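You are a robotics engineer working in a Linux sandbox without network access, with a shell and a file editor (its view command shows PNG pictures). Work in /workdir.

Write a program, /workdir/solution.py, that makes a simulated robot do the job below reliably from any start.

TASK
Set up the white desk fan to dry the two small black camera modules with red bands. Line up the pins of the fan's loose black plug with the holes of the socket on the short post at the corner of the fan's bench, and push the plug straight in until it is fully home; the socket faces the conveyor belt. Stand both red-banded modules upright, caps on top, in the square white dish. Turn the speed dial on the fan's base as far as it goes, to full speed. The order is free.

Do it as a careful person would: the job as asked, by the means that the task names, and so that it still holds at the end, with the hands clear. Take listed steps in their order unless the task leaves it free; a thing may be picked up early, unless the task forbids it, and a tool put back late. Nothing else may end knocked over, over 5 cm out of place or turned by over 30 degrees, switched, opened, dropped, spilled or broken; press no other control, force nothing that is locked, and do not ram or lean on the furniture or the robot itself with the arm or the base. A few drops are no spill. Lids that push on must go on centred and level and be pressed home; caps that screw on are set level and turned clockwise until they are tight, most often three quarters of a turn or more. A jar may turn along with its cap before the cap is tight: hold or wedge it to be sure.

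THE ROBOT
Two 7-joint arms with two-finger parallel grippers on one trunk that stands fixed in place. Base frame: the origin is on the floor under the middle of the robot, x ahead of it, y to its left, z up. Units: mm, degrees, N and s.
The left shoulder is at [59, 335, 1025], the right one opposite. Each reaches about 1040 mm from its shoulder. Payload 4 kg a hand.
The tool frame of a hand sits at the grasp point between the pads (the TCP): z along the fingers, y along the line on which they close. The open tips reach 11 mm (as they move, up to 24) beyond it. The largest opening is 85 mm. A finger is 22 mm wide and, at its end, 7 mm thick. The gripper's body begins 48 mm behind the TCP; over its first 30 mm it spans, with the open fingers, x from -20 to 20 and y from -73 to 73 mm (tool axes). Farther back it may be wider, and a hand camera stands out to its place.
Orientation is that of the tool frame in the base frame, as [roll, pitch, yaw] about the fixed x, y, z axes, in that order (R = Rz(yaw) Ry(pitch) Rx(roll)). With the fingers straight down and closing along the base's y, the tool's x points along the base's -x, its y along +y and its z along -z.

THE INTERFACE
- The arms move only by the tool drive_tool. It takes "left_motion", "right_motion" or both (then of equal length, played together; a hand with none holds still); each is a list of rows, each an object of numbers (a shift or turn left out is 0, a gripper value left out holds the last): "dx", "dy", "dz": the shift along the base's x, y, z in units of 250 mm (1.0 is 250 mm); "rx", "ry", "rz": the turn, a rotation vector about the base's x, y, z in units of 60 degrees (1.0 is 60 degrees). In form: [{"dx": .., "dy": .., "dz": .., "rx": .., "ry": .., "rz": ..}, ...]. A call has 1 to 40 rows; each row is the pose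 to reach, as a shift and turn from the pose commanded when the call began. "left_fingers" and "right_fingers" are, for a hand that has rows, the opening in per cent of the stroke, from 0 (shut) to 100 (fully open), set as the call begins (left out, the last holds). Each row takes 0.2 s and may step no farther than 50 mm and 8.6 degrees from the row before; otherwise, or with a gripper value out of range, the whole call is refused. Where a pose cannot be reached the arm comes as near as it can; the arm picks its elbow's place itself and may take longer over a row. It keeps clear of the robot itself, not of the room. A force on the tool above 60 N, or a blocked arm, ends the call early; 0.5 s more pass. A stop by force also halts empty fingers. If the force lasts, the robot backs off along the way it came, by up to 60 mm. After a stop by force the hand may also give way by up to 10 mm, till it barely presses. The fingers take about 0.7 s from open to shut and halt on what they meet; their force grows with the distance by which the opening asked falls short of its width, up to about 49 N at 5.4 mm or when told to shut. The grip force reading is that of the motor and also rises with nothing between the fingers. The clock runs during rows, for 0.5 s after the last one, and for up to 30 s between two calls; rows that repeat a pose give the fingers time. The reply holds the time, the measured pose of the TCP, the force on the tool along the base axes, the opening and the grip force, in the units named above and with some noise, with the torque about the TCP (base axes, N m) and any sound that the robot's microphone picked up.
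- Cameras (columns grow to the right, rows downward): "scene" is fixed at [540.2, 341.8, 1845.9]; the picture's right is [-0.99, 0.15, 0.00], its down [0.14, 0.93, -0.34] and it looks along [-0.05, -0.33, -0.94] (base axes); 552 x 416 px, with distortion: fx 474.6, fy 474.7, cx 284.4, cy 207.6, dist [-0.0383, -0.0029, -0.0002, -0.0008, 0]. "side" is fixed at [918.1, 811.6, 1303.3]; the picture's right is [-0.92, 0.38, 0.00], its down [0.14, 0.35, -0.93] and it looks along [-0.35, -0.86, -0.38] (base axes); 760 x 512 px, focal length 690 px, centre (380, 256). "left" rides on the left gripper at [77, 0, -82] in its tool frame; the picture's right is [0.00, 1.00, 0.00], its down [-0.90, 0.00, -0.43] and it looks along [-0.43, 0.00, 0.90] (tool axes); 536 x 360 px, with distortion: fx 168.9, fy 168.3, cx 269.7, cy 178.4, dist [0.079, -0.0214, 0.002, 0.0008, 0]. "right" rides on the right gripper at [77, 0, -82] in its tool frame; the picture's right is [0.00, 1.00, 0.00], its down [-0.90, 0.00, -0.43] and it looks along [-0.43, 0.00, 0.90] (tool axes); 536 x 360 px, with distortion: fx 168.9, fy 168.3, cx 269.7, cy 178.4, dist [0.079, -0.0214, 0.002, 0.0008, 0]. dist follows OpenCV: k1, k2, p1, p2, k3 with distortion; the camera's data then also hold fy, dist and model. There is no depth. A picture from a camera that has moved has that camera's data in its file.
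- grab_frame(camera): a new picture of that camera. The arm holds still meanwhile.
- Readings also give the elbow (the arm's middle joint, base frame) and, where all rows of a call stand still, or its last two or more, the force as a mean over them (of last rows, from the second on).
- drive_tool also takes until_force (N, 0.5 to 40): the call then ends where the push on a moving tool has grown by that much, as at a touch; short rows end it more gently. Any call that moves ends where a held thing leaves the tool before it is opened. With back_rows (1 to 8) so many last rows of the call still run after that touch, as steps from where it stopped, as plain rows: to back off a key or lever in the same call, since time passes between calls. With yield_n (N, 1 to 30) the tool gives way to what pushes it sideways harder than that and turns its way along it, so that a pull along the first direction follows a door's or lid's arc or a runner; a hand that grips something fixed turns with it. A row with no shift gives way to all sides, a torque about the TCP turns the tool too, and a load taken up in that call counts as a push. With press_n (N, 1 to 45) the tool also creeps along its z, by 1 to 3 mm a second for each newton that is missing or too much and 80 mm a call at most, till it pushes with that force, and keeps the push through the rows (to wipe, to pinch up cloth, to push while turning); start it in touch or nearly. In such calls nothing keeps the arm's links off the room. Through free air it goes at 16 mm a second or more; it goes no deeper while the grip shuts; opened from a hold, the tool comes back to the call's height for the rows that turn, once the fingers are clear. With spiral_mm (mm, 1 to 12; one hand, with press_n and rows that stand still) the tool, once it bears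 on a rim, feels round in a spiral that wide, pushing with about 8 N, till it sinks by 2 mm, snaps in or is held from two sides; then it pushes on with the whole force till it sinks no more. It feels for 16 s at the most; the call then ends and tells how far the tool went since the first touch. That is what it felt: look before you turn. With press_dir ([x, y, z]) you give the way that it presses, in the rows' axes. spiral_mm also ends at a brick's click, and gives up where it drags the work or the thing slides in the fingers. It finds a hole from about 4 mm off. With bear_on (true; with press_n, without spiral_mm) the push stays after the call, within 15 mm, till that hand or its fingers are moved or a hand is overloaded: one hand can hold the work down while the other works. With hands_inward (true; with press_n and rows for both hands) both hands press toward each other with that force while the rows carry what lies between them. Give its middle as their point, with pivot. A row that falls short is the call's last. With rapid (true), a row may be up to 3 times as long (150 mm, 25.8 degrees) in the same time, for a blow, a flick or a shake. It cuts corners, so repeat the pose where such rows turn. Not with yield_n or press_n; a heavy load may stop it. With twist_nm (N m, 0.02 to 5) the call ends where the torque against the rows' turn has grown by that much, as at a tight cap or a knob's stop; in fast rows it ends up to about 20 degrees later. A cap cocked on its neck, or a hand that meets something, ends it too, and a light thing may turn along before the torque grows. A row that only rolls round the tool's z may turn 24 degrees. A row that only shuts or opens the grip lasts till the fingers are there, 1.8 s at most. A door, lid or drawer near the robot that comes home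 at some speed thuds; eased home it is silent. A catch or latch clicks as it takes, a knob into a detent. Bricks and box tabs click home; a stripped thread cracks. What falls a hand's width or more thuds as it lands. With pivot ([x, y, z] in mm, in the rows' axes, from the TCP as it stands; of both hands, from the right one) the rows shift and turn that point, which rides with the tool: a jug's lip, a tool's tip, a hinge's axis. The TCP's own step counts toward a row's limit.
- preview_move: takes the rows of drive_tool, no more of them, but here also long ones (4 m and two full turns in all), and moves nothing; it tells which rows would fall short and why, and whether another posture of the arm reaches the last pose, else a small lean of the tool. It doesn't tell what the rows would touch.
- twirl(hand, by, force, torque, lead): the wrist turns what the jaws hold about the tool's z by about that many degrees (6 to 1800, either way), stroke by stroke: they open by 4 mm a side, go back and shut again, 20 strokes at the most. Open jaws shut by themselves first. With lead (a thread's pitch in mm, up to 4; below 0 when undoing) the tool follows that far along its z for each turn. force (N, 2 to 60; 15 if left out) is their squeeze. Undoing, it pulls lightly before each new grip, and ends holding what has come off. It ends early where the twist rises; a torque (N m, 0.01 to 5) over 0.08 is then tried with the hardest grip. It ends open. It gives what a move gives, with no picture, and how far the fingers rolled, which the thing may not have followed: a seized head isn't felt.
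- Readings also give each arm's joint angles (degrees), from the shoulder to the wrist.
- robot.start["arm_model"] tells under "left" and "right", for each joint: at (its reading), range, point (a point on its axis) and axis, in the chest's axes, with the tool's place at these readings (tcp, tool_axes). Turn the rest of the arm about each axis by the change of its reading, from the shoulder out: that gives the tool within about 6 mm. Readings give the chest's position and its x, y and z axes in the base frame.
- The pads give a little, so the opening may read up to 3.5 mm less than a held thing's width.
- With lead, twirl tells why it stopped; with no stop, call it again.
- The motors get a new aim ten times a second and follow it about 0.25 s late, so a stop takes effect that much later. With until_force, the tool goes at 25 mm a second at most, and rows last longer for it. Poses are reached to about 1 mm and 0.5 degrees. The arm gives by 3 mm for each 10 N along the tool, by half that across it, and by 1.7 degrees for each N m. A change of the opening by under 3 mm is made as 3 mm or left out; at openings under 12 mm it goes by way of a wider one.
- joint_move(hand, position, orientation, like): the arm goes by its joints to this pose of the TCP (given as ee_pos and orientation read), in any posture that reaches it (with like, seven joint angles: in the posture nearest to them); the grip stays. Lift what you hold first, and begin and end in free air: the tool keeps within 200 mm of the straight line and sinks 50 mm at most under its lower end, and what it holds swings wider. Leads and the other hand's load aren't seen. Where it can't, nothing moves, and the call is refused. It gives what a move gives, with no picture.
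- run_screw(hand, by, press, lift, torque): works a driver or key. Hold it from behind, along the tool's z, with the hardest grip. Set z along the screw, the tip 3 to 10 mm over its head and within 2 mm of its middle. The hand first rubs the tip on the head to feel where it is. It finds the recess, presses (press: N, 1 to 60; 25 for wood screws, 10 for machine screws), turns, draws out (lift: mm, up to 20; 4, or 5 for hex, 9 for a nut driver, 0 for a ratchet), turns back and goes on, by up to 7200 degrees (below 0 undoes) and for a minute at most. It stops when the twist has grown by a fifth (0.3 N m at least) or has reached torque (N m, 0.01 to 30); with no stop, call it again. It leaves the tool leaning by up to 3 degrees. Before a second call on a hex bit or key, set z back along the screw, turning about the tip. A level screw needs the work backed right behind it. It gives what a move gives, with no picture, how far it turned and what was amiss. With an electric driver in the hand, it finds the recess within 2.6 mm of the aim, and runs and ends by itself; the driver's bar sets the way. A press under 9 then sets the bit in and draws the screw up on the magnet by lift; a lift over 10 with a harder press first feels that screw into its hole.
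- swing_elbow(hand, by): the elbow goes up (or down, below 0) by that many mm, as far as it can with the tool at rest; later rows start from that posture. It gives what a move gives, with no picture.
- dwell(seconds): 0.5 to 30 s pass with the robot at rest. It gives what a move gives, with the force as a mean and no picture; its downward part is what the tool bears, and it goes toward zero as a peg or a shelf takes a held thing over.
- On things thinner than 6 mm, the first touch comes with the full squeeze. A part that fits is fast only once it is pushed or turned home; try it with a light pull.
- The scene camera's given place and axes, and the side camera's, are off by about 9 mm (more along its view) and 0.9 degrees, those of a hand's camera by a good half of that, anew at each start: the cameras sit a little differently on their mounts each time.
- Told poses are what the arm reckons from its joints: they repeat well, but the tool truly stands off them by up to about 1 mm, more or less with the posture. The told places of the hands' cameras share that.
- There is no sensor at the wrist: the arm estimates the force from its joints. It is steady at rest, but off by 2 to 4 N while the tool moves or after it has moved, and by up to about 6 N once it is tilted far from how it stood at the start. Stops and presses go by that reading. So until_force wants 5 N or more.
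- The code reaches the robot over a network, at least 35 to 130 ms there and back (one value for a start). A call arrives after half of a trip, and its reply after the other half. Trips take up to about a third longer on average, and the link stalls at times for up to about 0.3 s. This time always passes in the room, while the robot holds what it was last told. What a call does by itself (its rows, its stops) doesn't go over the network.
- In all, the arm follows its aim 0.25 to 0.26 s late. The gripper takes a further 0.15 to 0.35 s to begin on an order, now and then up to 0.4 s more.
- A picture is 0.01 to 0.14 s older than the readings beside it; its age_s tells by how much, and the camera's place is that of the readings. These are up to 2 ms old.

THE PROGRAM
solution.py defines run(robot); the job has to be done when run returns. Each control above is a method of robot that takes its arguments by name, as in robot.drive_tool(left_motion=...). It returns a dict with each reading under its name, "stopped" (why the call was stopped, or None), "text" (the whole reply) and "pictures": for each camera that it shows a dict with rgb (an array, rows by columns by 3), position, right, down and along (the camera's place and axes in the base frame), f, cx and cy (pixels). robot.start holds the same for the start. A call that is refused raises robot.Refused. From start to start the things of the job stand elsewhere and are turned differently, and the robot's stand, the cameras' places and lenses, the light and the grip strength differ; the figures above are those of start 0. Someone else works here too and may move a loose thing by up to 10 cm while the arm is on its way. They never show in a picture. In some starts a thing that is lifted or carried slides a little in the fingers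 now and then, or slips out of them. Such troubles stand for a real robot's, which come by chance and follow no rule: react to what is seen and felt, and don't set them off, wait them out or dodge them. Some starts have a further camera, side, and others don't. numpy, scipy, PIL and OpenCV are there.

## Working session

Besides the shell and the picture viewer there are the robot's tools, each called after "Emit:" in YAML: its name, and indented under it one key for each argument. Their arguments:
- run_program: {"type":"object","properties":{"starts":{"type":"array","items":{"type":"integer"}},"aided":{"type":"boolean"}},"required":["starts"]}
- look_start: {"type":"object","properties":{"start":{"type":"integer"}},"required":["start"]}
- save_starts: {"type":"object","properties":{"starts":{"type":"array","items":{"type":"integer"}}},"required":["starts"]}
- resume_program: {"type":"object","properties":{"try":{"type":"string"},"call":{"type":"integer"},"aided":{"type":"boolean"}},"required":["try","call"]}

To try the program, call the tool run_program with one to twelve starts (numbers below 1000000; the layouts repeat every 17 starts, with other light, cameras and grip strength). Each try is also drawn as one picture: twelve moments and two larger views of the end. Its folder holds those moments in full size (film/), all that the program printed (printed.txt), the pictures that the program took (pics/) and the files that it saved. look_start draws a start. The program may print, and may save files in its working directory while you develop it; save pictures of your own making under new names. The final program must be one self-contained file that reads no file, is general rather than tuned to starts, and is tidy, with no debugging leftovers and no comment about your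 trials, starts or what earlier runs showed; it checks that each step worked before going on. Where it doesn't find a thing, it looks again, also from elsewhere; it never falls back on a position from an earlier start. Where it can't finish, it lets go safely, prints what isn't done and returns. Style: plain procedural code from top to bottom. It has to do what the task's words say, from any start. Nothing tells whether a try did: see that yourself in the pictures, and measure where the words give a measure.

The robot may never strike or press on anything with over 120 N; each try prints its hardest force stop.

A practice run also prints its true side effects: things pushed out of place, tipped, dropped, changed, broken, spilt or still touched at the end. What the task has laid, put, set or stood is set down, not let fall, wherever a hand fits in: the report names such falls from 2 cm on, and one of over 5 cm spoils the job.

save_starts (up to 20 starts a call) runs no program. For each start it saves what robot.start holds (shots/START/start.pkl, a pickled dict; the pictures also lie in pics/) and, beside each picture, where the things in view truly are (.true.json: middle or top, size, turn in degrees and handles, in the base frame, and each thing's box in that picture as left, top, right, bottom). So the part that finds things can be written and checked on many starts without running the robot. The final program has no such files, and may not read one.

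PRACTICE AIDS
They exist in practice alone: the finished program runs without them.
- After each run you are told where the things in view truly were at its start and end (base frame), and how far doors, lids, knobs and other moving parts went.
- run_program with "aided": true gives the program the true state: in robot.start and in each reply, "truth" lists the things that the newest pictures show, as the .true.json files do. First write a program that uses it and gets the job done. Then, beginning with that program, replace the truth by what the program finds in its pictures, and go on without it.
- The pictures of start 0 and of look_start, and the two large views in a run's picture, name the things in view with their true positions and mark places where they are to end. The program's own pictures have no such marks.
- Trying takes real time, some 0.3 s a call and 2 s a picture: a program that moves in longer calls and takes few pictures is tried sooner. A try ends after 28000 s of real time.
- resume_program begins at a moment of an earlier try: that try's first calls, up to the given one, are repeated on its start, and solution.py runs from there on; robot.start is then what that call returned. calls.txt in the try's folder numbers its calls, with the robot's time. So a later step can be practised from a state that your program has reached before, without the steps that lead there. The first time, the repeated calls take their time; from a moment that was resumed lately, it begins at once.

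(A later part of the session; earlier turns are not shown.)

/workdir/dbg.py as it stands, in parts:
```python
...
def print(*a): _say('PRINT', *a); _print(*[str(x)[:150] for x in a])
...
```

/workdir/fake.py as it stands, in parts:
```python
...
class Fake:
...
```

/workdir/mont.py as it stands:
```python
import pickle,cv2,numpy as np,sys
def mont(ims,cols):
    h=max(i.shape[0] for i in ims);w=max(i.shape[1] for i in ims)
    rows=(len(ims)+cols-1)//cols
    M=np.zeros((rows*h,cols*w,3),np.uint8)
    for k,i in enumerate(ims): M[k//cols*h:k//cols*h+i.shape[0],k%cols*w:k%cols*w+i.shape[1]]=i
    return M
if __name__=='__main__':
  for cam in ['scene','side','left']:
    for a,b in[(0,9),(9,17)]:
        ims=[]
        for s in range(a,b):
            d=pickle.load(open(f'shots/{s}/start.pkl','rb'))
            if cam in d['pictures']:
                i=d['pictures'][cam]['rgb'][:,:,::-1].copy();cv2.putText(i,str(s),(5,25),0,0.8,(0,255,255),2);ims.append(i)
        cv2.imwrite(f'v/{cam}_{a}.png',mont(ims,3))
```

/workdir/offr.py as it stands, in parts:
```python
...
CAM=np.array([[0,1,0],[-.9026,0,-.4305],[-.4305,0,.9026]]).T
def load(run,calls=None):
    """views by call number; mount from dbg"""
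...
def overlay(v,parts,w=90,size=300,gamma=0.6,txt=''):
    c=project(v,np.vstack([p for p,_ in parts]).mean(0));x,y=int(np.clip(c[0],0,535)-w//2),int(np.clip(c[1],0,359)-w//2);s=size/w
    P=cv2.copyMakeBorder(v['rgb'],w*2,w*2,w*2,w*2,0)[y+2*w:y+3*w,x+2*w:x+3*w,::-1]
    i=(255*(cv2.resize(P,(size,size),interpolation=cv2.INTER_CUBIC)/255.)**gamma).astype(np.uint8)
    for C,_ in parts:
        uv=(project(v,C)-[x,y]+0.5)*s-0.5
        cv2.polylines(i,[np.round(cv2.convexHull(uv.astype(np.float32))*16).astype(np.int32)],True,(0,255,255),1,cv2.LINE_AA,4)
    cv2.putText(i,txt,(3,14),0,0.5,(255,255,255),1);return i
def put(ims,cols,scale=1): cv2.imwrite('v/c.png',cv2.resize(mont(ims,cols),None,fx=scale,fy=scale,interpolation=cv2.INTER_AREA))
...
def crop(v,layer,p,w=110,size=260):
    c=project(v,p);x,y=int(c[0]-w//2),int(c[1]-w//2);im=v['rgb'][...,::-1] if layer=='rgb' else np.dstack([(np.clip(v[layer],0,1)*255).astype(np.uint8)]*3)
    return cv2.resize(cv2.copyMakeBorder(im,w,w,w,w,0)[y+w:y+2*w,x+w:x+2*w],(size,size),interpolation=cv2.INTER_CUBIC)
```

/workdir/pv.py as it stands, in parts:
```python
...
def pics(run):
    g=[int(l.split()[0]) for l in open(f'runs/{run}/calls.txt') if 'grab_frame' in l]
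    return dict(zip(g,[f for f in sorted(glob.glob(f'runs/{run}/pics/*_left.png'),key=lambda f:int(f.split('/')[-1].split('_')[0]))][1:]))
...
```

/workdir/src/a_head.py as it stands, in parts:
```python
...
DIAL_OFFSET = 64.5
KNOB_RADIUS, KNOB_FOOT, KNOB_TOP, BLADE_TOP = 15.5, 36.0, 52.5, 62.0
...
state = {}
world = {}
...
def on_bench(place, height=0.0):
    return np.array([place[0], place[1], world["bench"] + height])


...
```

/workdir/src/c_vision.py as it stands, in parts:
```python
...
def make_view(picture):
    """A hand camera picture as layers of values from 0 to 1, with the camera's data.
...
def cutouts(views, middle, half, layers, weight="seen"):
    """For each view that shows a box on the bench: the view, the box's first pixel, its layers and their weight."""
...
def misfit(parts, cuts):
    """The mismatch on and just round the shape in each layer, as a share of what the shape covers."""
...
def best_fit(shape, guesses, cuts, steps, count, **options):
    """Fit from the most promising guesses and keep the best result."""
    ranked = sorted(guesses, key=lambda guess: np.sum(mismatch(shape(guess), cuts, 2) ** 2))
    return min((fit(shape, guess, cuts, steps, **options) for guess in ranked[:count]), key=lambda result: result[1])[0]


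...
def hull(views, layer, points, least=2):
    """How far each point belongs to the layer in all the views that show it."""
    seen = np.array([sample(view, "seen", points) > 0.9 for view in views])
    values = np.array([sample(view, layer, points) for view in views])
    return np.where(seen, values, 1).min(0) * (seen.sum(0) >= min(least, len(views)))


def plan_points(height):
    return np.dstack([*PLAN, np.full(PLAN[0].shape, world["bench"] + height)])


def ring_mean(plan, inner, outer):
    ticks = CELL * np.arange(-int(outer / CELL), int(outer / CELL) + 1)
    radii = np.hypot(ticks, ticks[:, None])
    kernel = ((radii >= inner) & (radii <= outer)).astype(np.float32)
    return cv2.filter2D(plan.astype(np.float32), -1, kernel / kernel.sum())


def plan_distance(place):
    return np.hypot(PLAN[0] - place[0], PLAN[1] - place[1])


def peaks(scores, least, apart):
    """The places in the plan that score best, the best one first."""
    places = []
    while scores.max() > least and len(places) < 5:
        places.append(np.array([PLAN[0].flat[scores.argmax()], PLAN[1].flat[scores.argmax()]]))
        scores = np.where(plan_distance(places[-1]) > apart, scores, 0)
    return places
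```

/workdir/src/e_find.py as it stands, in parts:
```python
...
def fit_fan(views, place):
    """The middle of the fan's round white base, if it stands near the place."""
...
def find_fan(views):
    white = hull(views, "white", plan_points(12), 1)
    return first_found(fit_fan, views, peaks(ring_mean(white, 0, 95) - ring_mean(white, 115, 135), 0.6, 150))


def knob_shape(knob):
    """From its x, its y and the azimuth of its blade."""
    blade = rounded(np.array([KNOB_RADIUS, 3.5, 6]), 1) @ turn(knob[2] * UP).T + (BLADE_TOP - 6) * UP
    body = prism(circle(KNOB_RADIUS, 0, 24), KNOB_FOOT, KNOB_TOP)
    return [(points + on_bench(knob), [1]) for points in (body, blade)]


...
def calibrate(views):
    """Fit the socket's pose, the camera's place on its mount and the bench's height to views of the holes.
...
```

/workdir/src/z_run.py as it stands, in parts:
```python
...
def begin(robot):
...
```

Emit:
run_program:
  starts: [100,101,102,103,104,105,106,107,108,109,110,111]

```text
start 100: the program ran to its end; ended at 451 s after 224 calls; force stops 0; side effects: none; picture: runs/036_start100/film.png
truly, at the start (base frame, mm): desk fan plug middle [465.0, 22.0, 781.0], turned -76.0 degrees; socket middle [423.0, -72.0, 845.0], turned 135.0 degrees; red-banded reject module middle [707.0, 71.0, 770.0], turned 135.0 degrees; weighing dish top [829.0, 52.0, 763.0], turned -36.0 degrees; red-banded reject module middle [615.0, 120.0, 770.0], turned 135.0 degrees; desk fan speed dial middle [740.0, -204.0, 807.0], turned to 0.0 degrees (shut 0.0, open 120.0); desk fan vanes middle [713.0, -214.0, 1025.0], turned to -0.0 degrees (shut 0.0, open 180.0)
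truly, at the end (base frame, mm): desk fan plug middle [433.0, -63.0, 845.0], turned 135.0 degrees; socket middle [423.0, -72.0, 845.0], turned 135.0 degrees; red-banded reject module middle [817.0, 66.0, 774.0], turned 116.0 degrees; weighing dish top [829.0, 52.0, 763.0], turned -36.0 degrees; red-banded reject module middle [846.0, 40.0, 774.0], turned 155.0 degrees; desk fan speed dial middle [740.0, -203.0, 807.0], turned to 120.0 degrees (shut 0.0, open 120.0)
truly, parts that move: desk fan speed dial turns from 0 (shut) to 120 (open) degrees: 0 at the start, 0 to 120 on the way, 120 at the end; desk fan vanes turns from 0 (shut) to 180 (open) degrees: -0 at the start, -0 to 343409 on the way, 343409 at the end; belt speed dial turns from 0 (shut) to 180 (open) degrees: 0 at the start, 0 to 0 on the way, 0 at the end; belt main switch turns from 0 (shut) to 90 (open) degrees: 0 at the start, 0 to 0 on the way, 0 at the end; tester hood turns from 0 (shut) to 105 (open) degrees: -0 at the start, -0 to -0 on the way, -0 at the end
All done.

start 101: the program ran to its end; ended at 455 s after 218 calls; force stops 0; side effects: none; picture: runs/036_start101/film.png
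truly, at the start (base frame, mm): desk fan plug middle [724.0, 64.0, 781.0], turned 7.0 degrees; socket middle [352.0, -1.0, 845.0], turned 135.0 degrees; red-banded reject module middle [636.0, 141.0, 770.0], turned 135.0 degrees; weighing dish top [914.0, -26.0, 763.0], turned 35.0 degrees; red-banded reject module middle [544.0, 191.0, 770.0], turned 135.0 degrees; desk fan speed dial middle [669.0, -133.0, 807.0], turned to 0.0 degrees (shut 0.0, open 120.0); desk fan vanes middle [643.0, -143.0, 1025.0], turned to -0.0 degrees (shut 0.0, open 180.0); desk fan middle [604.0, -157.0, 959.0], turned 110.0 degrees; round cap middle [544.0, 191.0, 777.0], turned 135.0 degrees; round cap middle [636.0, 141.0, 777.0], turned 135.0 degrees
truly, at the end (base frame, mm): desk fan plug middle [362.0, 8.0, 845.0], turned 135.0 degrees; socket middle [352.0, -1.0, 845.0], turned 135.0 degrees; red-banded reject module middle [907.0, -22.0, 774.0], turned 155.0 degrees; weighing dish top [914.0, -26.0, 763.0], turned 35.0 degrees; red-banded reject module middle [944.0, -32.0, 774.0], turned 175.0 degrees; desk fan speed dial middle [669.0, -133.0, 807.0], turned to 120.0 degrees (shut 0.0, open 120.0); desk fan cord middle [465.0, 4.0, 771.0]
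truly, parts that move: desk fan speed dial turns from 0 (shut) to 120 (open) degrees: 0 at the start, 0 to 120 on the way, 120 at the end; desk fan vanes turns from 0 (shut) to 180 (open) degrees: -0 at the start, -0 to 298117 on the way, 298117 at the end; belt speed dial turns from 0 (shut) to 180 (open) degrees: 0 at the start, 0 to 0 on the way, 0 at the end; belt main switch turns from 0 (shut) to 90 (open) degrees: 0 at the start, 0 to 0 on the way, 0 at the end; belt stop button slides from 0 (shut) to 4 (open) mm: -0 at the start, -0 to -0 on the way, -0 at the end; emergency stop knob slides from 0 (shut) to 7 (open) mm: 0 at the start, 0 to 0 on the way, 0 at the end
All done.

start 102: the program ran to its end; ended at 518 s after 249 calls; force stops 0; side effects: none; picture: runs/036_start102/film.png
truly, at the start (base frame, mm): desk fan plug middle [523.0, 122.0, 780.0], turned -83.0 degrees; socket middle [387.0, 34.0, 845.0], turned 135.0 degrees; red-banded reject module middle [672.0, 177.0, 770.0], turned 135.0 degrees; weighing dish top [857.0, 65.0, 763.0], turned 74.0 degrees; red-banded reject module middle [580.0, 226.0, 770.0], turned 135.0 degrees; desk fan speed dial middle [705.0, -98.0, 807.0], turned to 0.0 degrees (shut 0.0, open 120.0); desk fan vanes middle [678.0, -108.0, 1025.0], turned to -0.0 degrees (shut 0.0, open 180.0); desk fan middle [639.0, -122.0, 959.0], turned 110.0 degrees; desk fan cord middle [507.0, 46.0, 774.0]
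truly, at the end (base frame, mm): desk fan plug middle [397.0, 44.0, 845.0], turned 135.0 degrees; socket middle [387.0, 34.0, 845.0], turned 135.0 degrees; red-banded reject module middle [840.0, 65.0, 774.0], turned 155.0 degrees; weighing dish top [857.0, 65.0, 763.0], turned 74.0 degrees; red-banded reject module middle [881.0, 60.0, 774.0], turned 138.0 degrees; desk fan speed dial middle [705.0, -98.0, 807.0], turned to 120.0 degrees (shut 0.0, open 120.0)
truly, parts that move: desk fan speed dial turns from 0 (shut) to 120 (open) degrees: 0 at the start, 0 to 120 on the way, 120 at the end; desk fan vanes turns from 0 (shut) to 180 (open) degrees: -0 at the start, -0 to 314826 on the way, 314826 at the end; belt speed dial turns from 0 (shut) to 180 (open) degrees: 0 at the start, 0 to 0 on the way, 0 at the end; belt main switch turns from 0 (shut) to 90 (open) degrees: 0 at the start, 0 to 0 on the way, 0 at the end; tester hood turns from 0 (shut) to 105 (open) degrees: -0 at the start, -0 to -0 on the way, -0 at the end; belt stop button slides from 0 (shut) to 4 (open) mm: -0 at the start, -0 to -0 on the way, -0 at the end
stand_modules: the module slipped out of the fingers
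All done.

start 103: the program ran to its end; ended at 535 s after 255 calls; force stops 0; side effects: none; picture: runs/036_start103/film.png
truly, at the start (base frame, mm): desk fan plug middle [471.0, 127.0, 781.0], turned 100.0 degrees; socket middle [352.0, -1.0, 845.0], turned 135.0 degrees; red-banded reject module middle [636.0, 141.0, 770.0], turned 135.0 degrees; weighing dish top [863.0, 15.0, 763.0], turned 87.0 degrees; red-banded reject module middle [544.0, 191.0, 770.0], turned 135.0 degrees; desk fan speed dial middle [669.0, -133.0, 807.0], turned to 0.0 degrees (shut 0.0, open 120.0); desk fan vanes middle [643.0, -143.0, 1025.0], turned to -0.0 degrees (shut 0.0, open 180.0); desk fan middle [604.0, -157.0, 959.0], turned 110.0 degrees
truly, at the end (base frame, mm): desk fan plug middle [362.0, 9.0, 845.0], turned 136.0 degrees; socket middle [352.0, -1.0, 845.0], turned 135.0 degrees; red-banded reject module middle [846.0, 6.0, 774.0], turned 177.0 degrees; weighing dish top [864.0, 15.0, 763.0], turned 87.0 degrees; red-banded reject module middle [887.0, 13.0, 774.0], turned 173.0 degrees; desk fan speed dial middle [669.0, -132.0, 807.0], turned to 120.0 degrees (shut 0.0, open 120.0)
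truly, parts that move: desk fan speed dial turns from 0 (shut) to 120 (open) degrees: 0 at the start, 0 to 120 on the way, 120 at the end; desk fan vanes turns from 0 (shut) to 180 (open) degrees: -0 at the start, -0 to 311412 on the way, 311412 at the end; belt speed dial turns from 0 (shut) to 180 (open) degrees: 0 at the start, 0 to 0 on the way, 0 at the end; belt main switch turns from 0 (shut) to 90 (open) degrees: 0 at the start, 0 to 0 on the way, 0 at the end; belt stop button slides from 0 (shut) to 4 (open) mm: -0 at the start, -0 to -0 on the way, -0 at the end; emergency stop knob slides from 0 (shut) to 7 (open) mm: 0 at the start, 0 to 0 on the way, 0 at the end
stand_modules: the module slipped out of the fingers
All done.

start 104: the program ran to its end; ended at 432 s after 217 calls; force stops 0; side effects: none; picture: runs/036_start104/film.png
truly, at the start (base frame, mm): desk fan plug middle [567.0, 129.0, 781.0], turned -47.0 degrees; socket middle [423.0, -1.0, 845.0], turned 135.0 degrees; red-banded reject module middle [707.0, 141.0, 770.0], turned 135.0 degrees; weighing dish top [855.0, 32.0, 763.0], turned 0.0 degrees; red-banded reject module middle [615.0, 191.0, 770.0], turned 135.0 degrees; desk fan speed dial middle [740.0, -133.0, 807.0], turned to 0.0 degrees (shut 0.0, open 120.0); desk fan vanes middle [713.0, -143.0, 1025.0], turned to -0.0 degrees (shut 0.0, open 180.0); desk fan middle [674.0, -157.0, 959.0], turned 110.0 degrees; round cap middle [615.0, 191.0, 777.0], turned 135.0 degrees; desk fan cord middle [550.0, 13.0, 779.0]
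truly, at the end (base frame, mm): desk fan plug middle [433.0, 9.0, 845.0], turned 136.0 degrees; socket middle [423.0, -1.0, 845.0], turned 135.0 degrees; red-banded reject module middle [843.0, 35.0, 774.0], turned 155.0 degrees; weighing dish top [855.0, 32.0, 763.0], turned 0.0 degrees; red-banded reject module middle [877.0, 16.0, 774.0], turned 155.0 degrees; desk fan speed dial middle [740.0, -133.0, 807.0], turned to 120.0 degrees (shut 0.0, open 120.0); desk fan cord middle [525.0, -20.0, 791.0]; desk fan vanes middle [713.0, -143.0, 1025.0], turned to 321181.3 degrees (shut 0.0, open 180.0)
truly, parts that move: desk fan speed dial turns from 0 (shut) to 120 (open) degrees: 0 at the start, 0 to 120 on the way, 120 at the end; desk fan vanes turns from 0 (shut) to 180 (open) degrees: -0 at the start, -0 to 321181 on the way, 321181 at the end; belt speed dial turns from 0 (shut) to 180 (open) degrees: 0 at the start, 0 to 0 on the way, 0 at the end; belt main switch turns from 0 (shut) to 90 (open) degrees: 0 at the start, 0 to 0 on the way, 0 at the end
All done.

start 105: the program ran to its end; ended at 637 s after 320 calls; force stops 0; side effects: none; picture: runs/036_start105/film.png
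truly, at the start (base frame, mm): desk fan plug middle [494.0, 99.0, 779.0], turned -100.0 degrees; socket middle [352.0, -1.0, 845.0], turned 135.0 degrees; red-banded reject module middle [636.0, 141.0, 770.0], turned 135.0 degrees; weighing dish top [830.0, 6.0, 763.0], turned 118.0 degrees; red-banded reject module middle [544.0, 191.0, 770.0], turned 135.0 degrees; desk fan speed dial middle [669.0, -133.0, 807.0], turned to 0.0 degrees (shut 0.0, open 120.0); desk fan vanes middle [643.0, -143.0, 1025.0], turned to -0.0 degrees (shut 0.0, open 180.0); desk fan middle [604.0, -157.0, 959.0], turned 110.0 degrees; desk fan cord middle [482.0, 28.0, 773.0]
truly, at the end (base frame, mm): desk fan plug middle [362.0, 8.0, 845.0], turned 134.0 degrees; socket middle [352.0, -1.0, 845.0], turned 135.0 degrees; red-banded reject module middle [818.0, 13.0, 774.0], turned 155.0 degrees; weighing dish top [830.0, 6.0, 763.0], turned 118.0 degrees; red-banded reject module middle [852.0, -3.0, 774.0], turned -151.0 degrees; desk fan speed dial middle [669.0, -133.0, 807.0], turned to 0.0 degrees (shut 0.0, open 120.0)
truly, parts that move: desk fan speed dial turns from 0 (shut) to 120 (open) degrees: 0 at the start, 0 to 0 on the way, 0 at the end; desk fan vanes turns from 0 (shut) to 180 (open) degrees: -0 at the start, -0 to -0 on the way, 0 at the end; belt speed dial turns from 0 (shut) to 180 (open) degrees: 0 at the start, 0 to 0 on the way, 0 at the end; belt main switch turns from 0 (shut) to 90 (open) degrees: 0 at the start, 0 to 0 on the way, 0 at the end; emergency stop knob slides from 0 (shut) to 7 (open) mm: 0 at the start, 0 to 0 on the way, 0 at the end
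find_fan_and_socket: the fan's dial was not found
stand_modules: the module slipped out of the fingers
turn_dial: the fan's dial was not found
turn_dial: the fan's dial was not found
turn_dial: the fan's dial was not found
turn_dial: the fan's dial was not found
Not done: the dial at full speed

start 106: the program ran to its end; ended at 516 s after 243 calls; force stops 0; side effects: none; picture: runs/036_start106/film.png
truly, at the start (base frame, mm): desk fan plug middle [724.0, 90.0, 778.0], turned -159.0 degrees; socket middle [352.0, -1.0, 845.0], turned 135.0 degrees; red-banded reject module middle [636.0, 141.0, 770.0], turned 135.0 degrees; weighing dish top [882.0, -59.0, 763.0], turned -152.0 degrees; red-banded reject module middle [544.0, 191.0, 770.0], turned 135.0 degrees; desk fan speed dial middle [669.0, -133.0, 807.0], turned to 0.0 degrees (shut 0.0, open 120.0); desk fan vanes middle [643.0, -143.0, 1025.0], turned to -0.0 degrees (shut 0.0, open 180.0); desk fan middle [604.0, -157.0, 959.0], turned 110.0 degrees; round cap middle [544.0, 191.0, 777.0], turned 135.0 degrees; round cap middle [636.0, 141.0, 777.0], turned 135.0 degrees; desk fan cord middle [628.0, 44.0, 768.0]
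truly, at the end (base frame, mm): desk fan plug middle [362.0, 8.0, 845.0], turned 135.0 degrees; socket middle [352.0, -1.0, 845.0], turned 135.0 degrees; red-banded reject module middle [877.0, -49.0, 774.0], turned 136.0 degrees; weighing dish top [882.0, -59.0, 763.0], turned -152.0 degrees; red-banded reject module middle [901.0, -73.0, 774.0], turned 138.0 degrees; desk fan speed dial middle [668.0, -132.0, 807.0], turned to 120.0 degrees (shut 0.0, open 120.0); desk fan cord middle [459.0, 3.0, 773.0]; desk fan vanes middle [641.0, -142.0, 1025.0], turned to 331503.3 degrees (shut 0.0, open 180.0)
truly, parts that move: desk fan speed dial turns from 0 (shut) to 120 (open) degrees: 0 at the start, 0 to 120 on the way, 120 at the end; desk fan vanes turns from 0 (shut) to 180 (open) degrees: -0 at the start, -0 to 331503 on the way, 331503 at the end; belt speed dial turns from 0 (shut) to 180 (open) degrees: 0 at the start, 0 to 0 on the way, 0 at the end; belt main switch turns from 0 (shut) to 90 (open) degrees: 0 at the start, 0 to 0 on the way, 0 at the end; belt stop button slides from 0 (shut) to 4 (open) mm: -0 at the start, -0 to -0 on the way, -0 at the end; emergency stop knob slides from 0 (shut) to 7 (open) mm: 0 at the start, 0 to 0 on the way, 0 at the end; belt start button slides from 0 (shut) to 4 (open) mm: -0 at the start, -0 to -0 on the way, -0 at the end
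All done.

start 107: the program ran to its end; ended at 441 s after 221 calls; force stops 0; side effects: none; picture: runs/036_start107/film.png
truly, at the start (base frame, mm): desk fan plug middle [561.0, 105.0, 781.0], turned 113.0 degrees; socket middle [423.0, -1.0, 845.0], turned 135.0 degrees; red-banded reject module middle [707.0, 141.0, 770.0], turned 135.0 degrees; weighing dish top [856.0, 97.0, 763.0], turned -97.0 degrees; red-banded reject module middle [615.0, 191.0, 770.0], turned 135.0 degrees; desk fan speed dial middle [740.0, -133.0, 807.0], turned to 0.0 degrees (shut 0.0, open 120.0); desk fan vanes middle [713.0, -143.0, 1025.0], turned to -0.0 degrees (shut 0.0, open 180.0); desk fan middle [674.0, -157.0, 959.0], turned 110.0 degrees
truly, at the end (base frame, mm): desk fan plug middle [433.0, 8.0, 845.0], turned 135.0 degrees; socket middle [423.0, -1.0, 845.0], turned 135.0 degrees; red-banded reject module middle [875.0, 86.0, 774.0], turned 155.0 degrees; weighing dish top [856.0, 97.0, 763.0], turned -97.0 degrees; red-banded reject module middle [836.0, 98.0, 774.0], turned 155.0 degrees; desk fan speed dial middle [740.0, -133.0, 807.0], turned to 120.0 degrees (shut 0.0, open 120.0)
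truly, parts that move: desk fan speed dial turns from 0 (shut) to 120 (open) degrees: 0 at the start, 0 to 120 on the way, 120 at the end; desk fan vanes turns from 0 (shut) to 180 (open) degrees: -0 at the start, -0 to 346806 on the way, 346806 at the end; belt speed dial turns from 0 (shut) to 180 (open) degrees: 0 at the start, 0 to 0 on the way, 0 at the end
All done.

start 108: the program ran to its end; ended at 439 s after 213 calls; force stops 0; side effects: none; picture: runs/036_start108/film.png
truly, at the start (base frame, mm): desk fan plug middle [482.0, 138.0, 781.0], turned 82.0 degrees; socket middle [352.0, -1.0, 845.0], turned 135.0 degrees; red-banded reject module middle [636.0, 141.0, 770.0], turned 135.0 degrees; weighing dish top [907.0, -106.0, 763.0], turned -119.0 degrees; red-banded reject module middle [544.0, 191.0, 770.0], turned 135.0 degrees; desk fan speed dial middle [669.0, -133.0, 807.0], turned to 0.0 degrees (shut 0.0, open 120.0); desk fan vanes middle [643.0, -143.0, 1025.0], turned to -0.0 degrees (shut 0.0, open 180.0); desk fan middle [604.0, -157.0, 959.0], turned 110.0 degrees; round cap middle [544.0, 191.0, 777.0], turned 135.0 degrees; desk fan cord middle [540.0, 37.0, 769.0]; round cap middle [636.0, 141.0, 777.0], turned 135.0 degrees
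truly, at the end (base frame, mm): desk fan plug middle [362.0, 8.0, 845.0], turned 135.0 degrees; socket middle [352.0, -1.0, 845.0], turned 135.0 degrees; red-banded reject module middle [892.0, -83.0, 774.0], turned 136.0 degrees; weighing dish top [907.0, -106.0, 763.0], turned -119.0 degrees; red-banded reject module middle [915.0, -114.0, 774.0], turned 155.0 degrees; desk fan speed dial middle [669.0, -133.0, 807.0], turned to 120.0 degrees (shut 0.0, open 120.0); desk fan cord middle [457.0, -8.0, 770.0]
truly, parts that move: desk fan speed dial turns from 0 (shut) to 120 (open) degrees: 0 at the start, 0 to 120 on the way, 120 at the end; desk fan vanes turns from 0 (shut) to 180 (open) degrees: -0 at the start, -0 to 315743 on the way, 315743 at the end; belt speed dial turns from 0 (shut) to 180 (open) degrees: 0 at the start, 0 to 0 on the way, 0 at the end; belt main switch turns from 0 (shut) to 90 (open) degrees: 0 at the start, 0 to 0 on the way, 0 at the end; emergency stop knob slides from 0 (shut) to 7 (open) mm: 0 at the start, 0 to 0 on the way, 0 at the end
All done.

start 109: the program ran to its end; ended at 472 s after 216 calls; force stops 0; side effects: none; picture: runs/036_start109/film.png
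truly, at the start (base frame, mm): desk fan plug middle [709.0, 100.0, 780.0], turned 68.0 degrees; socket middle [387.0, 34.0, 845.0], turned 135.0 degrees; red-banded reject module middle [672.0, 177.0, 770.0], turned 135.0 degrees; weighing dish top [990.0, -17.0, 763.0], turned 115.0 degrees; red-banded reject module middle [580.0, 226.0, 770.0], turned 135.0 degrees; desk fan speed dial middle [705.0, -98.0, 807.0], turned to 0.0 degrees (shut 0.0, open 120.0); desk fan vanes middle [678.0, -108.0, 1025.0], turned to -0.0 degrees (shut 0.0, open 180.0); desk fan middle [639.0, -122.0, 959.0], turned 110.0 degrees; desk fan cord middle [669.0, 29.0, 767.0]; round cap middle [580.0, 226.0, 777.0], turned 135.0 degrees
truly, at the end (base frame, mm): desk fan plug middle [397.0, 44.0, 845.0], turned 135.0 degrees; socket middle [387.0, 34.0, 845.0], turned 135.0 degrees; red-banded reject module middle [977.0, -36.0, 774.0], turned 150.0 degrees; weighing dish top [990.0, -17.0, 763.0], turned 115.0 degrees; red-banded reject module middle [964.0, -7.0, 774.0], turned 161.0 degrees; desk fan speed dial middle [704.0, -97.0, 807.0], turned to 120.0 degrees (shut 0.0, open 120.0)
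truly, parts that move: desk fan speed dial turns from 0 (shut) to 120 (open) degrees: 0 at the start, 0 to 120 on the way, 120 at the end; desk fan vanes turns from 0 (shut) to 180 (open) degrees: -0 at the start, -0 to 340395 on the way, 340395 at the end; belt speed dial turns from 0 (shut) to 180 (open) degrees: 0 at the start, 0 to 0 on the way, 0 at the end; belt main switch turns from 0 (shut) to 90 (open) degrees: 0 at the start, 0 to 0 on the way, 0 at the end; tester hood turns from 0 (shut) to 105 (open) degrees: -0 at the start, -0 to -0 on the way, -0 at the end; belt start button slides from 0 (shut) to 4 (open) mm: -0 at the start, -0 to -0 on the way, -0 at the end; belt stop button slides from 0 (shut) to 4 (open) mm: -0 at the start, -0 to -0 on the way, -0 at the end; emergency stop knob slides from 0 (shut) to 7 (open) mm: 0 at the start, 0 to 0 on the way, 0 at the end
All done.

start 110: the program ran to its end; ended at 436 s after 214 calls; force stops 0; side effects: none; picture: runs/036_start110/film.png
truly, at the start (base frame, mm): desk fan plug middle [507.0, 152.0, 781.0], turned 69.0 degrees; socket middle [352.0, -1.0, 845.0], turned 135.0 degrees; red-banded reject module middle [636.0, 141.0, 770.0], turned 135.0 degrees; weighing dish top [826.0, 55.0, 763.0], turned 63.0 degrees; red-banded reject module middle [544.0, 191.0, 770.0], turned 135.0 degrees; desk fan speed dial middle [669.0, -133.0, 807.0], turned to 0.0 degrees (shut 0.0, open 120.0); desk fan vanes middle [643.0, -143.0, 1025.0], turned to -0.0 degrees (shut 0.0, open 180.0); desk fan middle [604.0, -157.0, 959.0], turned 110.0 degrees; round cap middle [544.0, 191.0, 777.0], turned 135.0 degrees; desk fan cord middle [551.0, 45.0, 769.0]; round cap middle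 [636.0, 141.0, 777.0], turned 135.0 degrees
truly, at the end (base frame, mm): desk fan plug middle [362.0, 8.0, 845.0], turned 135.0 degrees; socket middle [352.0, -1.0, 845.0], turned 135.0 degrees; red-banded reject module middle [810.0, 68.0, 774.0], turned 154.0 degrees; weighing dish top [826.0, 55.0, 763.0], turned 63.0 degrees; red-banded reject module middle [844.0, 45.0, 774.0], turned 70.0 degrees; desk fan speed dial middle [669.0, -133.0, 807.0], turned to 120.0 degrees (shut 0.0, open 120.0); desk fan cord middle [453.0, -8.0, 770.0]
truly, parts that move: desk fan speed dial turns from 0 (shut) to 120 (open) degrees: 0 at the start, 0 to 120 on the way, 120 at the end; desk fan vanes turns from 0 (shut) to 180 (open) degrees: -0 at the start, -0 to 292650 on the way, 292650 at the end; belt speed dial turns from 0 (shut) to 180 (open) degrees: 0 at the start, 0 to 0 on the way, 0 at the end; belt main switch turns from 0 (shut) to 90 (open) degrees: 0 at the start, 0 to 0 on the way, 0 at the end; belt stop button slides from 0 (shut) to 4 (open) mm: -0 at the start, -0 to -0 on the way, -0 at the end; belt start button slides from 0 (shut) to 4 (open) mm: -0 at the start, -0 to -0 on the way, -0 at the end; emergency stop knob slides from 0 (shut) to 7 (open) mm: 0 at the start, 0 to 0 on the way, 0 at the end; tester hood turns from 0 (shut) to 105 (open) degrees: -0 at the start, -0 to -0 on the way, -0 at the end
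All done.

start 111: the program ran to its end; ended at 575 s after 263 calls; force stops 0; side effects: none; picture: runs/036_start111/film.png
truly, at the start (base frame, mm): desk fan plug middle [537.0, 172.0, 780.0], turned -107.0 degrees; socket middle [352.0, 69.0, 845.0], turned 135.0 degrees; red-banded reject module middle [636.0, 212.0, 770.0], turned 135.0 degrees; weighing dish top [809.0, 74.0, 763.0], turned 54.0 degrees; red-banded reject module middle [544.0, 262.0, 770.0], turned 135.0 degrees; desk fan speed dial middle [669.0, -63.0, 807.0], turned to 0.0 degrees (shut 0.0, open 120.0); desk fan vanes middle [643.0, -72.0, 1025.0], turned to -0.0 degrees (shut 0.0, open 180.0); desk fan middle [604.0, -87.0, 959.0], turned 110.0 degrees; desk fan cord middle [497.0, 105.0, 774.0]; round cap middle [544.0, 262.0, 777.0], turned 135.0 degrees; round cap middle [636.0, 212.0, 777.0], turned 135.0 degrees
truly, at the end (base frame, mm): desk fan plug middle [362.0, 79.0, 845.0], turned 136.0 degrees; socket middle [352.0, 69.0, 845.0], turned 135.0 degrees; red-banded reject module middle [793.0, 84.0, 774.0], turned 139.0 degrees; weighing dish top [809.0, 74.0, 763.0], turned 55.0 degrees; red-banded reject module middle [827.0, 64.0, 774.0], turned 135.0 degrees; desk fan speed dial middle [669.0, -62.0, 807.0], turned to 120.0 degrees (shut 0.0, open 120.0); desk fan cord middle [463.0, 65.0, 790.0]; desk fan vanes middle [643.0, -72.0, 1025.0], turned to 330746.2 degrees (shut 0.0, open 180.0)
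truly, parts that move: desk fan speed dial turns from 0 (shut) to 120 (open) degrees: 0 at the start, 0 to 120 on the way, 120 at the end; desk fan vanes turns from 0 (shut) to 180 (open) degrees: -0 at the start, -0 to 330746 on the way, 330746 at the end; belt speed dial turns from 0 (shut) to 180 (open) degrees: 0 at the start, 0 to 0 on the way, 0 at the end; belt main switch turns from 0 (shut) to 90 (open) degrees: 0 at the start, 0 to 0 on the way, 0 at the end; emergency stop knob slides from 0 (shut) to 7 (open) mm: 0 at the start, 0 to 0 on the way, 0 at the end; belt stop button slides from 0 (shut) to 4 (open) mm: -0 at the start, -0 to -0 on the way, -0 at the end
plug_in: the plug slipped out of the fingers
All done.
```

```bash
cd /workdir && cat pv.py offp.py offr.py; ls runs/036_start105 runs/036_start105/pics | head -40; grep -n grab_frame runs/036_start105/calls.txt | head -30
```

```text
import sys,glob,cv2,numpy as np
from mont import mont
def pics(run):
    g=[int(l.split()[0]) for l in open(f'runs/{run}/calls.txt') if 'grab_frame' in l]
    return dict(zip(g,[f for f in sorted(glob.glob(f'runs/{run}/pics/*_left.png'),key=lambda f:int(f.split('/')[-1].split('_')[0]))][1:]))
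if __name__=='__main__':
    run,a,b=sys.argv[1],int(sys.argv[2]),int(sys.argv[3]);w=int(sys.argv[4]) if len(sys.argv)>4 else 0
    ims=[]
    for c,f in pics(run).items():
        if a<=c<=b:
            i=cv2.imread(f)
            if w: i=cv2.resize(i[max(0,178-w//2):178+w//2,268-w//2:268+w//2],(330,330),interpolation=cv2.INTER_CUBIC)
            else: i=cv2.resize(i,None,fx=.8,fy=.8,interpolation=cv2.INTER_AREA)
            i=(255*(i/255.)**.7).astype(np.uint8);cv2.putText(i,str(c),(3,16),0,.6,(0,255,255),2);ims.append(i)
    cv2.imwrite('v/c.png',mont(ims,4 if w else 3))
import pickle,sys,json,glob,time
for f in sorted(glob.glob('src/[a-k]_*.py'))+['src/z_run.py']: exec(compile(open(f).read(),f,'exec'))
np.set_printoptions(precision=1,suppress=True,linewidth=170)
from fake import Fake
def load(s):
    F=Fake(s,globals());begin(F);T=F.start['truth']
    def get(n): return [t for t in T if t['name']==n]
    s=np.array(get('socket')[0]['centre']);n=heading(45);d=s[:2]+[318,-132]
    di=[t for t in get('weighing dish') if 'top' in t][0];p=get('desk fan plug')[0]
    P=Rotation.from_euler('ZXY',[p['yaw'],p['tilt'],0],degrees=True).as_matrix()
    world.update(fan=d-64.5*heading(20)[:2],dial=d,fan_azimuth=20.,socket=(s+n*11.4,socket_axes(45)),dish=np.array([*di['top'][:2],di['yaw']]),clutter=np.zeros((0,3)))
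    world['free']=(plan_distance(world['fan'])>160)&(plan_distance(s)>110)&(plan_distance(world['dish'])>140)
    survey(SURVEYS[0])
    return (np.array(p['centre'])+9.5*P[:,2],P),[(np.r_[s[:2]+o,771.],np.eye(3)) for o in([285,143],[193,192])]
def pa(R): return round(azimuth_of(R[:,2])),round(-np.degrees(np.arcsin(R[2,2])))
import pickle,sys,json,glob,time,re
for f in sorted(glob.glob('src/[a-k]_*.py'))+['src/z_run.py']: exec(compile(open(f).read(),f,'exec'))
np.set_printoptions(precision=2,suppress=True,linewidth=170)
from fake import Fake
from mont import mont
from pv import pics
CAM=np.array([[0,1,0],[-.9026,0,-.4305],[-.4305,0,.9026]]).T
def load(run,calls=None):
    """views by call number; mount from dbg"""
    begin(Fake(0,globals()));V={}
    txt=open(f'runs/{run}/dbg.txt').read();end=txt.splitlines()[-1]
    state['mount']=np.array(re.search(r"\} \[(.*)\]",end).group(1).split(),float);world['bench']=float(re.search(r"'bench': '([\d.]+)",end).group(1))
    for c,f in pics(run).items():
        if calls is not None and c not in calls: continue
        p=json.load(open(f[:-3]+'json'));p['rgb']=cv2.imread(f)[...,::-1].copy()
        R=np.column_stack([p['right'],p['down'],p['along']])@CAM.T
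        state['reading']=dict(state['reading'],left_ee_pos=p['position']-R@[77,0,-82],left_orientation=Rotation.from_matrix(R).as_euler('xyz',degrees=True),left_width=85)
        V[c]=make_view(p);V[c]['rgb']=p['rgb']
    return V
def dbg(run,pat): return [(int(l.split()[0]),l) for l in open(f'runs/{run}/dbg.txt') if re.search(pat,l) and l[0].isdigit()]
def grabs(run): return list(pics(run))
def before(run,call,n): return [c for c in grabs(run) if c<=call][-n:]
def overlay(v,parts,w=90,size=300,gamma=0.6,txt=''):
    c=project(v,np.vstack([p for p,_ in parts]).mean(0));x,y=int(np.clip(c[0],0,535)-w//2),int(np.clip(c[1],0,359)-w//2);s=size/w
    P=cv2.copyMakeBorder(v['rgb'],w*2,w*2,w*2,w*2,0)[y+2*w:y+3*w,x+2*w:x+3*w,::-1]
    i=(255*(cv2.resize(P,(size,size),interpolation=cv2.INTER_CUBIC)/255.)**gamma).astype(np.uint8)
    for C,_ in parts:
        uv=(project(v,C)-[x,y]+0.5)*s-0.5
        cv2.polylines(i,[np.round(cv2.convexHull(uv.astype(np.float32))*16).astype(np.int32)],True,(0,255,255),1,cv2.LINE_AA,4)
    cv2.putText(i,txt,(3,14),0,0.5,(255,255,255),1);return i
def put(ims,cols,scale=1): cv2.imwrite('v/c.png',cv2.resize(mont(ims,cols),None,fx=scale,fy=scale,interpolation=cv2.INTER_AREA))
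def sock(run):
    e=open(f'runs/{run}/dbg.txt').read().splitlines()[-1];m=re.search(r"'socket': '<\[(.*?)\] yaw.*?z (\[.*?\])",e)
    world['socket']=(np.array(m.group(1).split(),float),socket_axes(azimuth_of(eval(m.group(2)))))
def nums(l): return np.array(re.search(r'\[([-\d. ]+)\]',l).group(1).split(),float)
def crop(v,layer,p,w=110,size=260):
    c=project(v,p);x,y=int(c[0]-w//2),int(c[1]-w//2);im=v['rgb'][...,::-1] if layer=='rgb' else np.dstack([(np.clip(v[layer],0,1)*255).astype(np.uint8)]*3)
    return cv2.resize(cv2.copyMakeBorder(im,w,w,w,w,0)[y+w:y+2*w,x+w:x+2*w],(size,size),interpolation=cv2.INTER_CUBIC)
runs/036_start105:
calls.txt
film
film.png
pics
printed.txt
solution.py

runs/036_start105/pics:
000_left.json
000_left.png
000_right.json
000_right.png
000_scene.json
000_scene.png
000_side.json
000_side.png
005_left.json
005_left.png
007_left.json
007_left.png
011_left.json
011_left.png
015_left.json
015_left.png
017_left.json
017_left.png
020_left.json
020_left.png
023_left.json
023_left.png
027_left.json
027_left.png
034_left.json
034_left.png
036_left.json
036_left.png
039_left.json
039_left.png
043_left.json
4:4 7.2 s grab_frame
6:6 10.2 s grab_frame
9:9 14.4 s grab_frame
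12:12 19.3 s grab_frame
14:14 22.4 s grab_frame
16:16 25.2 s grab_frame
19:19 28.8 s grab_frame
22:22 33.1 s grab_frame
27:27 45.4 s grab_frame
29:29 47.2 s grab_frame
32:32 50.3 s grab_frame
35:35 56.7 s grab_frame
37:37 58.8 s grab_frame
40:40 63.8 s grab_frame
42:42 66.7 s grab_frame
44:44 70.5 s grab_frame
46:46 73.9 s grab_frame
48:48 77.0 s grab_frame
50:50 79.8 s grab_frame
53:53 83.6 s grab_frame
56:56 87.9 s grab_frame
59:59 92.5 s grab_frame
61:61 94.3 s grab_frame
64:64 97.5 s grab_frame
67:67 103.6 s grab_frame
70:70 108.5 s grab_frame
73:73 112.7 s grab_frame
75:75 115.8 s grab_frame
77:77 118.9 s grab_frame
80:80 123.6 s grab_frame
```

```bash
cd /workdir && python pv.py 036_start105 27 40
```

```text
(no output)
```

View /workdir/v/c.png

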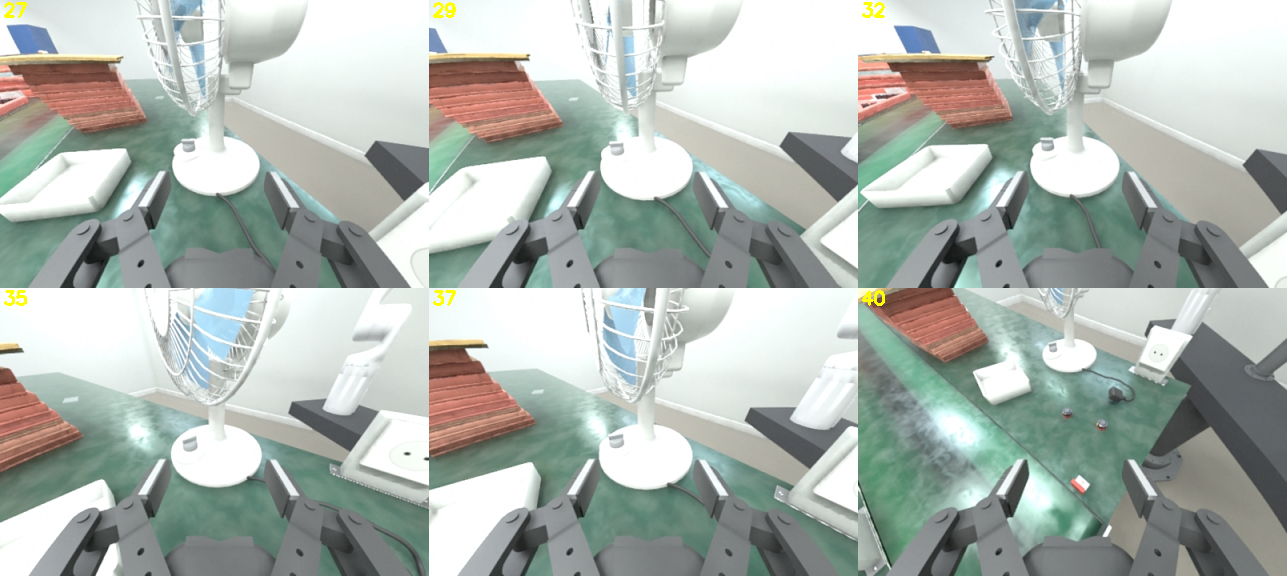

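```bash
cd /workdir && cat > offn.py <<'E'
exec(open('offr.py').read())
def loadn(run,calls=None):
    begin(Fake(0,globals()));V={}
    for c,f in pics(run).items():
        if calls is not None and c not in calls: continue
        p=json.load(open(f[:-3]+'json'));p['rgb']=cv2.imread(f)[...,::-1].copy()
        R=np.column_stack([p['right'],p['down'],p['along']])@CAM.T
        state['reading']=dict(state['reading'],left_ee_pos=p['position']-R@[77,0,-82],left_orientation=Rotation.from_matrix(R).as_euler('xyz',degrees=True),left_width=85)
        V[c]=make_view(p);V[c]['rgb']=p['rgb']
    return V
E
cat > t1.py <<'E'
exec(open('offn.py').read())
run='036_start105'
V=loadn(run,range(0,40))
world['fan']=find_fan([V[4]]);print(world['fan'])
print(calibrate([V[c] for c in (6,9,12,14,16,19,22)]),state['mount'],world['bench'])
ims=[]
for pair in ((27,29),(32,35),(35,37)):
    views=[V[c] for c in pair]
    fan=fit_fan(views,world['fan']);print(pair,fan)
    if fan is None: continue
    world['fan']=fan
    shade = hull(views, "shade", plan_points(KNOB_TOP - 6))
    scores = (ring_mean(shade, 0, 13) - ring_mean(shade, 24, 32)) * (abs(plan_distance(world["fan"]) - DIAL_OFFSET) < 12)
    print(scores.max(),peaks(scores,.1,30))
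    place=np.array([669,-133.])
    cuts = cutouts(views, on_bench(place, KNOB_TOP), [26, 26, 18], ["shade"])
    knob = best_fit(knob_shape, [np.r_[place[:2], azimuth] for azimuth in range(0, 180, 15)], cuts, [0.6, 0.6, 2], 4)
    print(knob,misfit(knob_shape(knob),cuts))
    for v in views:
        ims+=[overlay(v,knob_shape(knob),50,260,1.5)]+[crop(v,l,on_bench(place,KNOB_TOP),50) for l in ('rgb','shade','thing')]
put(ims[:16],4)
E
python t1.py
```

```text
[ 606.15 -153.34]
6 [-2.38 -3.93 -6.58 -0.46  0.33 -0.03] 760.6638688676542
(27, 29) [ 608.7  -154.69]
0.5532654 [array([ 677., -144.]), array([ 659., -117.]), array([ 548., -201.]), array([ 611., -210.])]
[ 670.08 -134.67  120.99] [0.28]
(32, 35) [ 608.78 -154.85]
0.6639746 [array([ 671., -135.])]
[ 669.56 -133.48   35.33] [0.24]
(35, 37) [ 608.66 -154.79]
0.6012315 [array([ 668., -138.]), array([ 563., -204.]), array([ 665., -108.]), array([ 539., -183.])]
[ 669.24 -134.31   94.24] [0.27]
```

View /workdir/v/c.png

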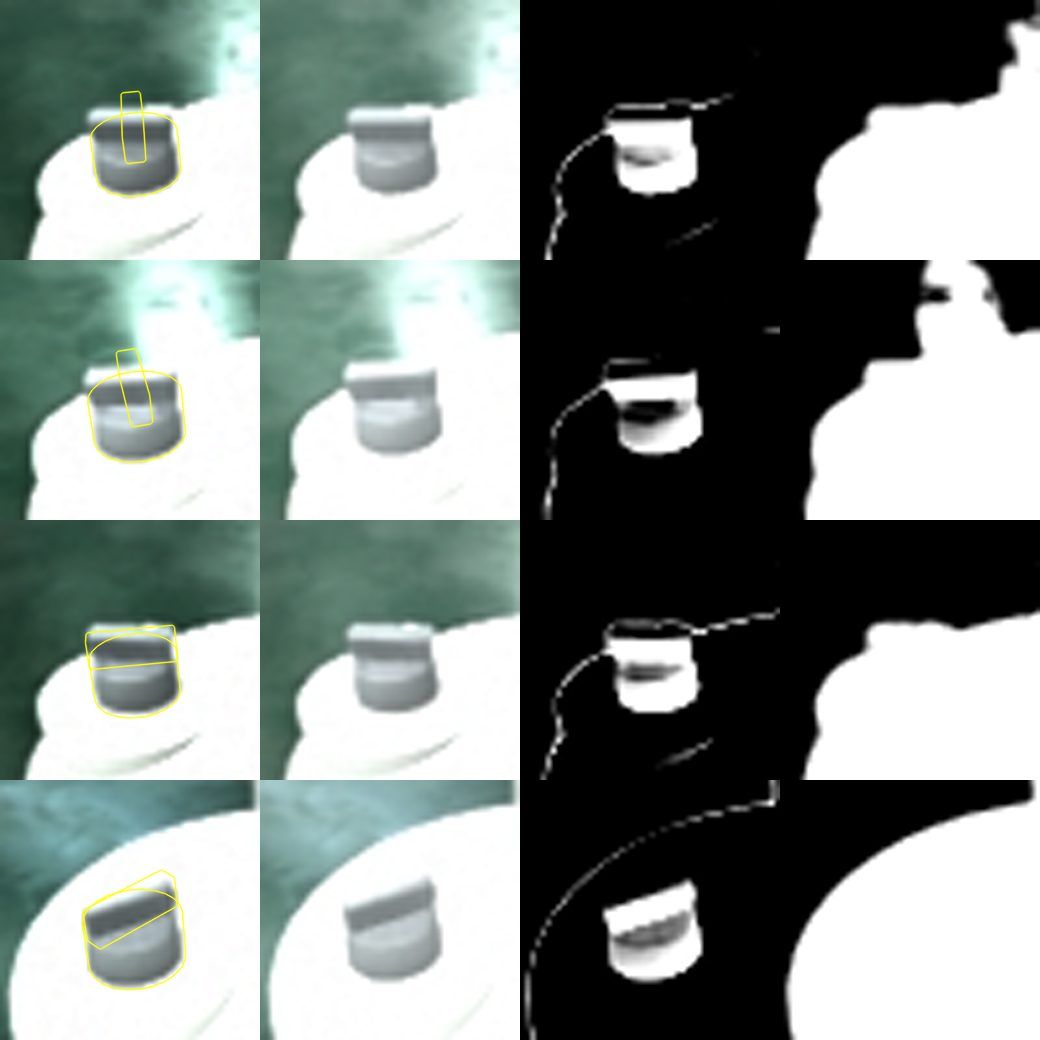

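```bash
cd /workdir && nproc && ls runs | awk -F_ '{print $1}' | uniq -c | tr '\n' ' '; cat fake.py | head -40; ls shots | tr '\n' ' '; cat runs/036_start105/pics/034_left.json; cat runs/036_start105/calls.txt | tail -5
```

```text
2
      1 002       1 003       1 004       1 005       1 006       1 007       1 008       1 009       1 010       6 011       9 012       1 013       8 014      10 015       1 016       1 017       1 018       7 019       1 020       1 021       1 022       8 023       1 024       8 025       1 026      12 027       8 028       6 029       5 030       1 031       1 032       1 033       4 034       7 035      12 036 import pickle,json,glob,sys,time,numpy as np
class Fake:
    class Refused(Exception):pass
    def __init__(s,n,G):
        s.start=pickle.load(open(f'/workdir/shots/{n}/start.pkl','rb'));s.G=G;T=[]
        for f in sorted(glob.glob(f'/workdir/shots/{n}/pics/*.true.json')):T+=json.load(open(f))['things']
        s.start['truth']=T;s.q=np.array(s.start['left_joint angles']);s.w=85.;s.n=0;s.travel=0
    def reply(s):
        G=s.G;p,R=G['arm_frames'](s.q)[0];r=dict(s.start);s.n+=1
        r.update({'left_ee_pos':p,'left_orientation':G['Rotation'].from_matrix(R).as_euler('xyz',degrees=True),'left_joint angles':s.q,'left_width':s.w,'stopped':None,'text':''});return r
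    def joint_move(s,hand,position,orientation,like): s.travel+=np.abs(s.q-like).max();s.q=np.array(like);return s.reply()
    def drive_tool(s,left_motion=(),left_fingers=None,**k):
        G=s.G;p,R=G['arm_frames'](s.q)[0]
        if left_fingers is not None:s.w=left_fingers*.85
        for r in left_motion:
            q=G['solve_joints']((p+250*np.array([r['dx'],r['dy'],r['dz']]),G['turn'](60*np.array([r['rx'],r['ry'],r['rz']]))@R),s.q);assert q is not None;s.q=q
        return s.reply()
    def grab_frame(s,camera): return s.start
if __name__=='__main__':
    for n in map(int,sys.argv[1:]):
        G={};exec(open('/workdir/solution.py').read(),G);F=Fake(n,G);t=time.time();G['run'](F);print(n,'calls',F.n,'joint travel',round(F.travel),'cpu',round(time.time()-t,1))
0 1 10 11 12 13 14 15 16 2 3 4 5 6 7 8 9 {"position": [516.8, 92.9, 978.6], "right": [-0.939, -0.3438, -0.0011], "down": [-0.1818, 0.4995, -0.847], "along": [0.2917, -0.7952, -0.5316], "f": 168.9, "cx": 269.7, "cy": 178.4, "fy": 168.3, "dist": [0.079, -0.0214, 0.002, 0.0008, 0], "model": "radial", "age_s": 0.093}316 624.5 s grab_frame
317 628.4 s joint_move
318 631.8 s joint_move
319 634.6 s joint_move
320 637.3 s joint_move
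```

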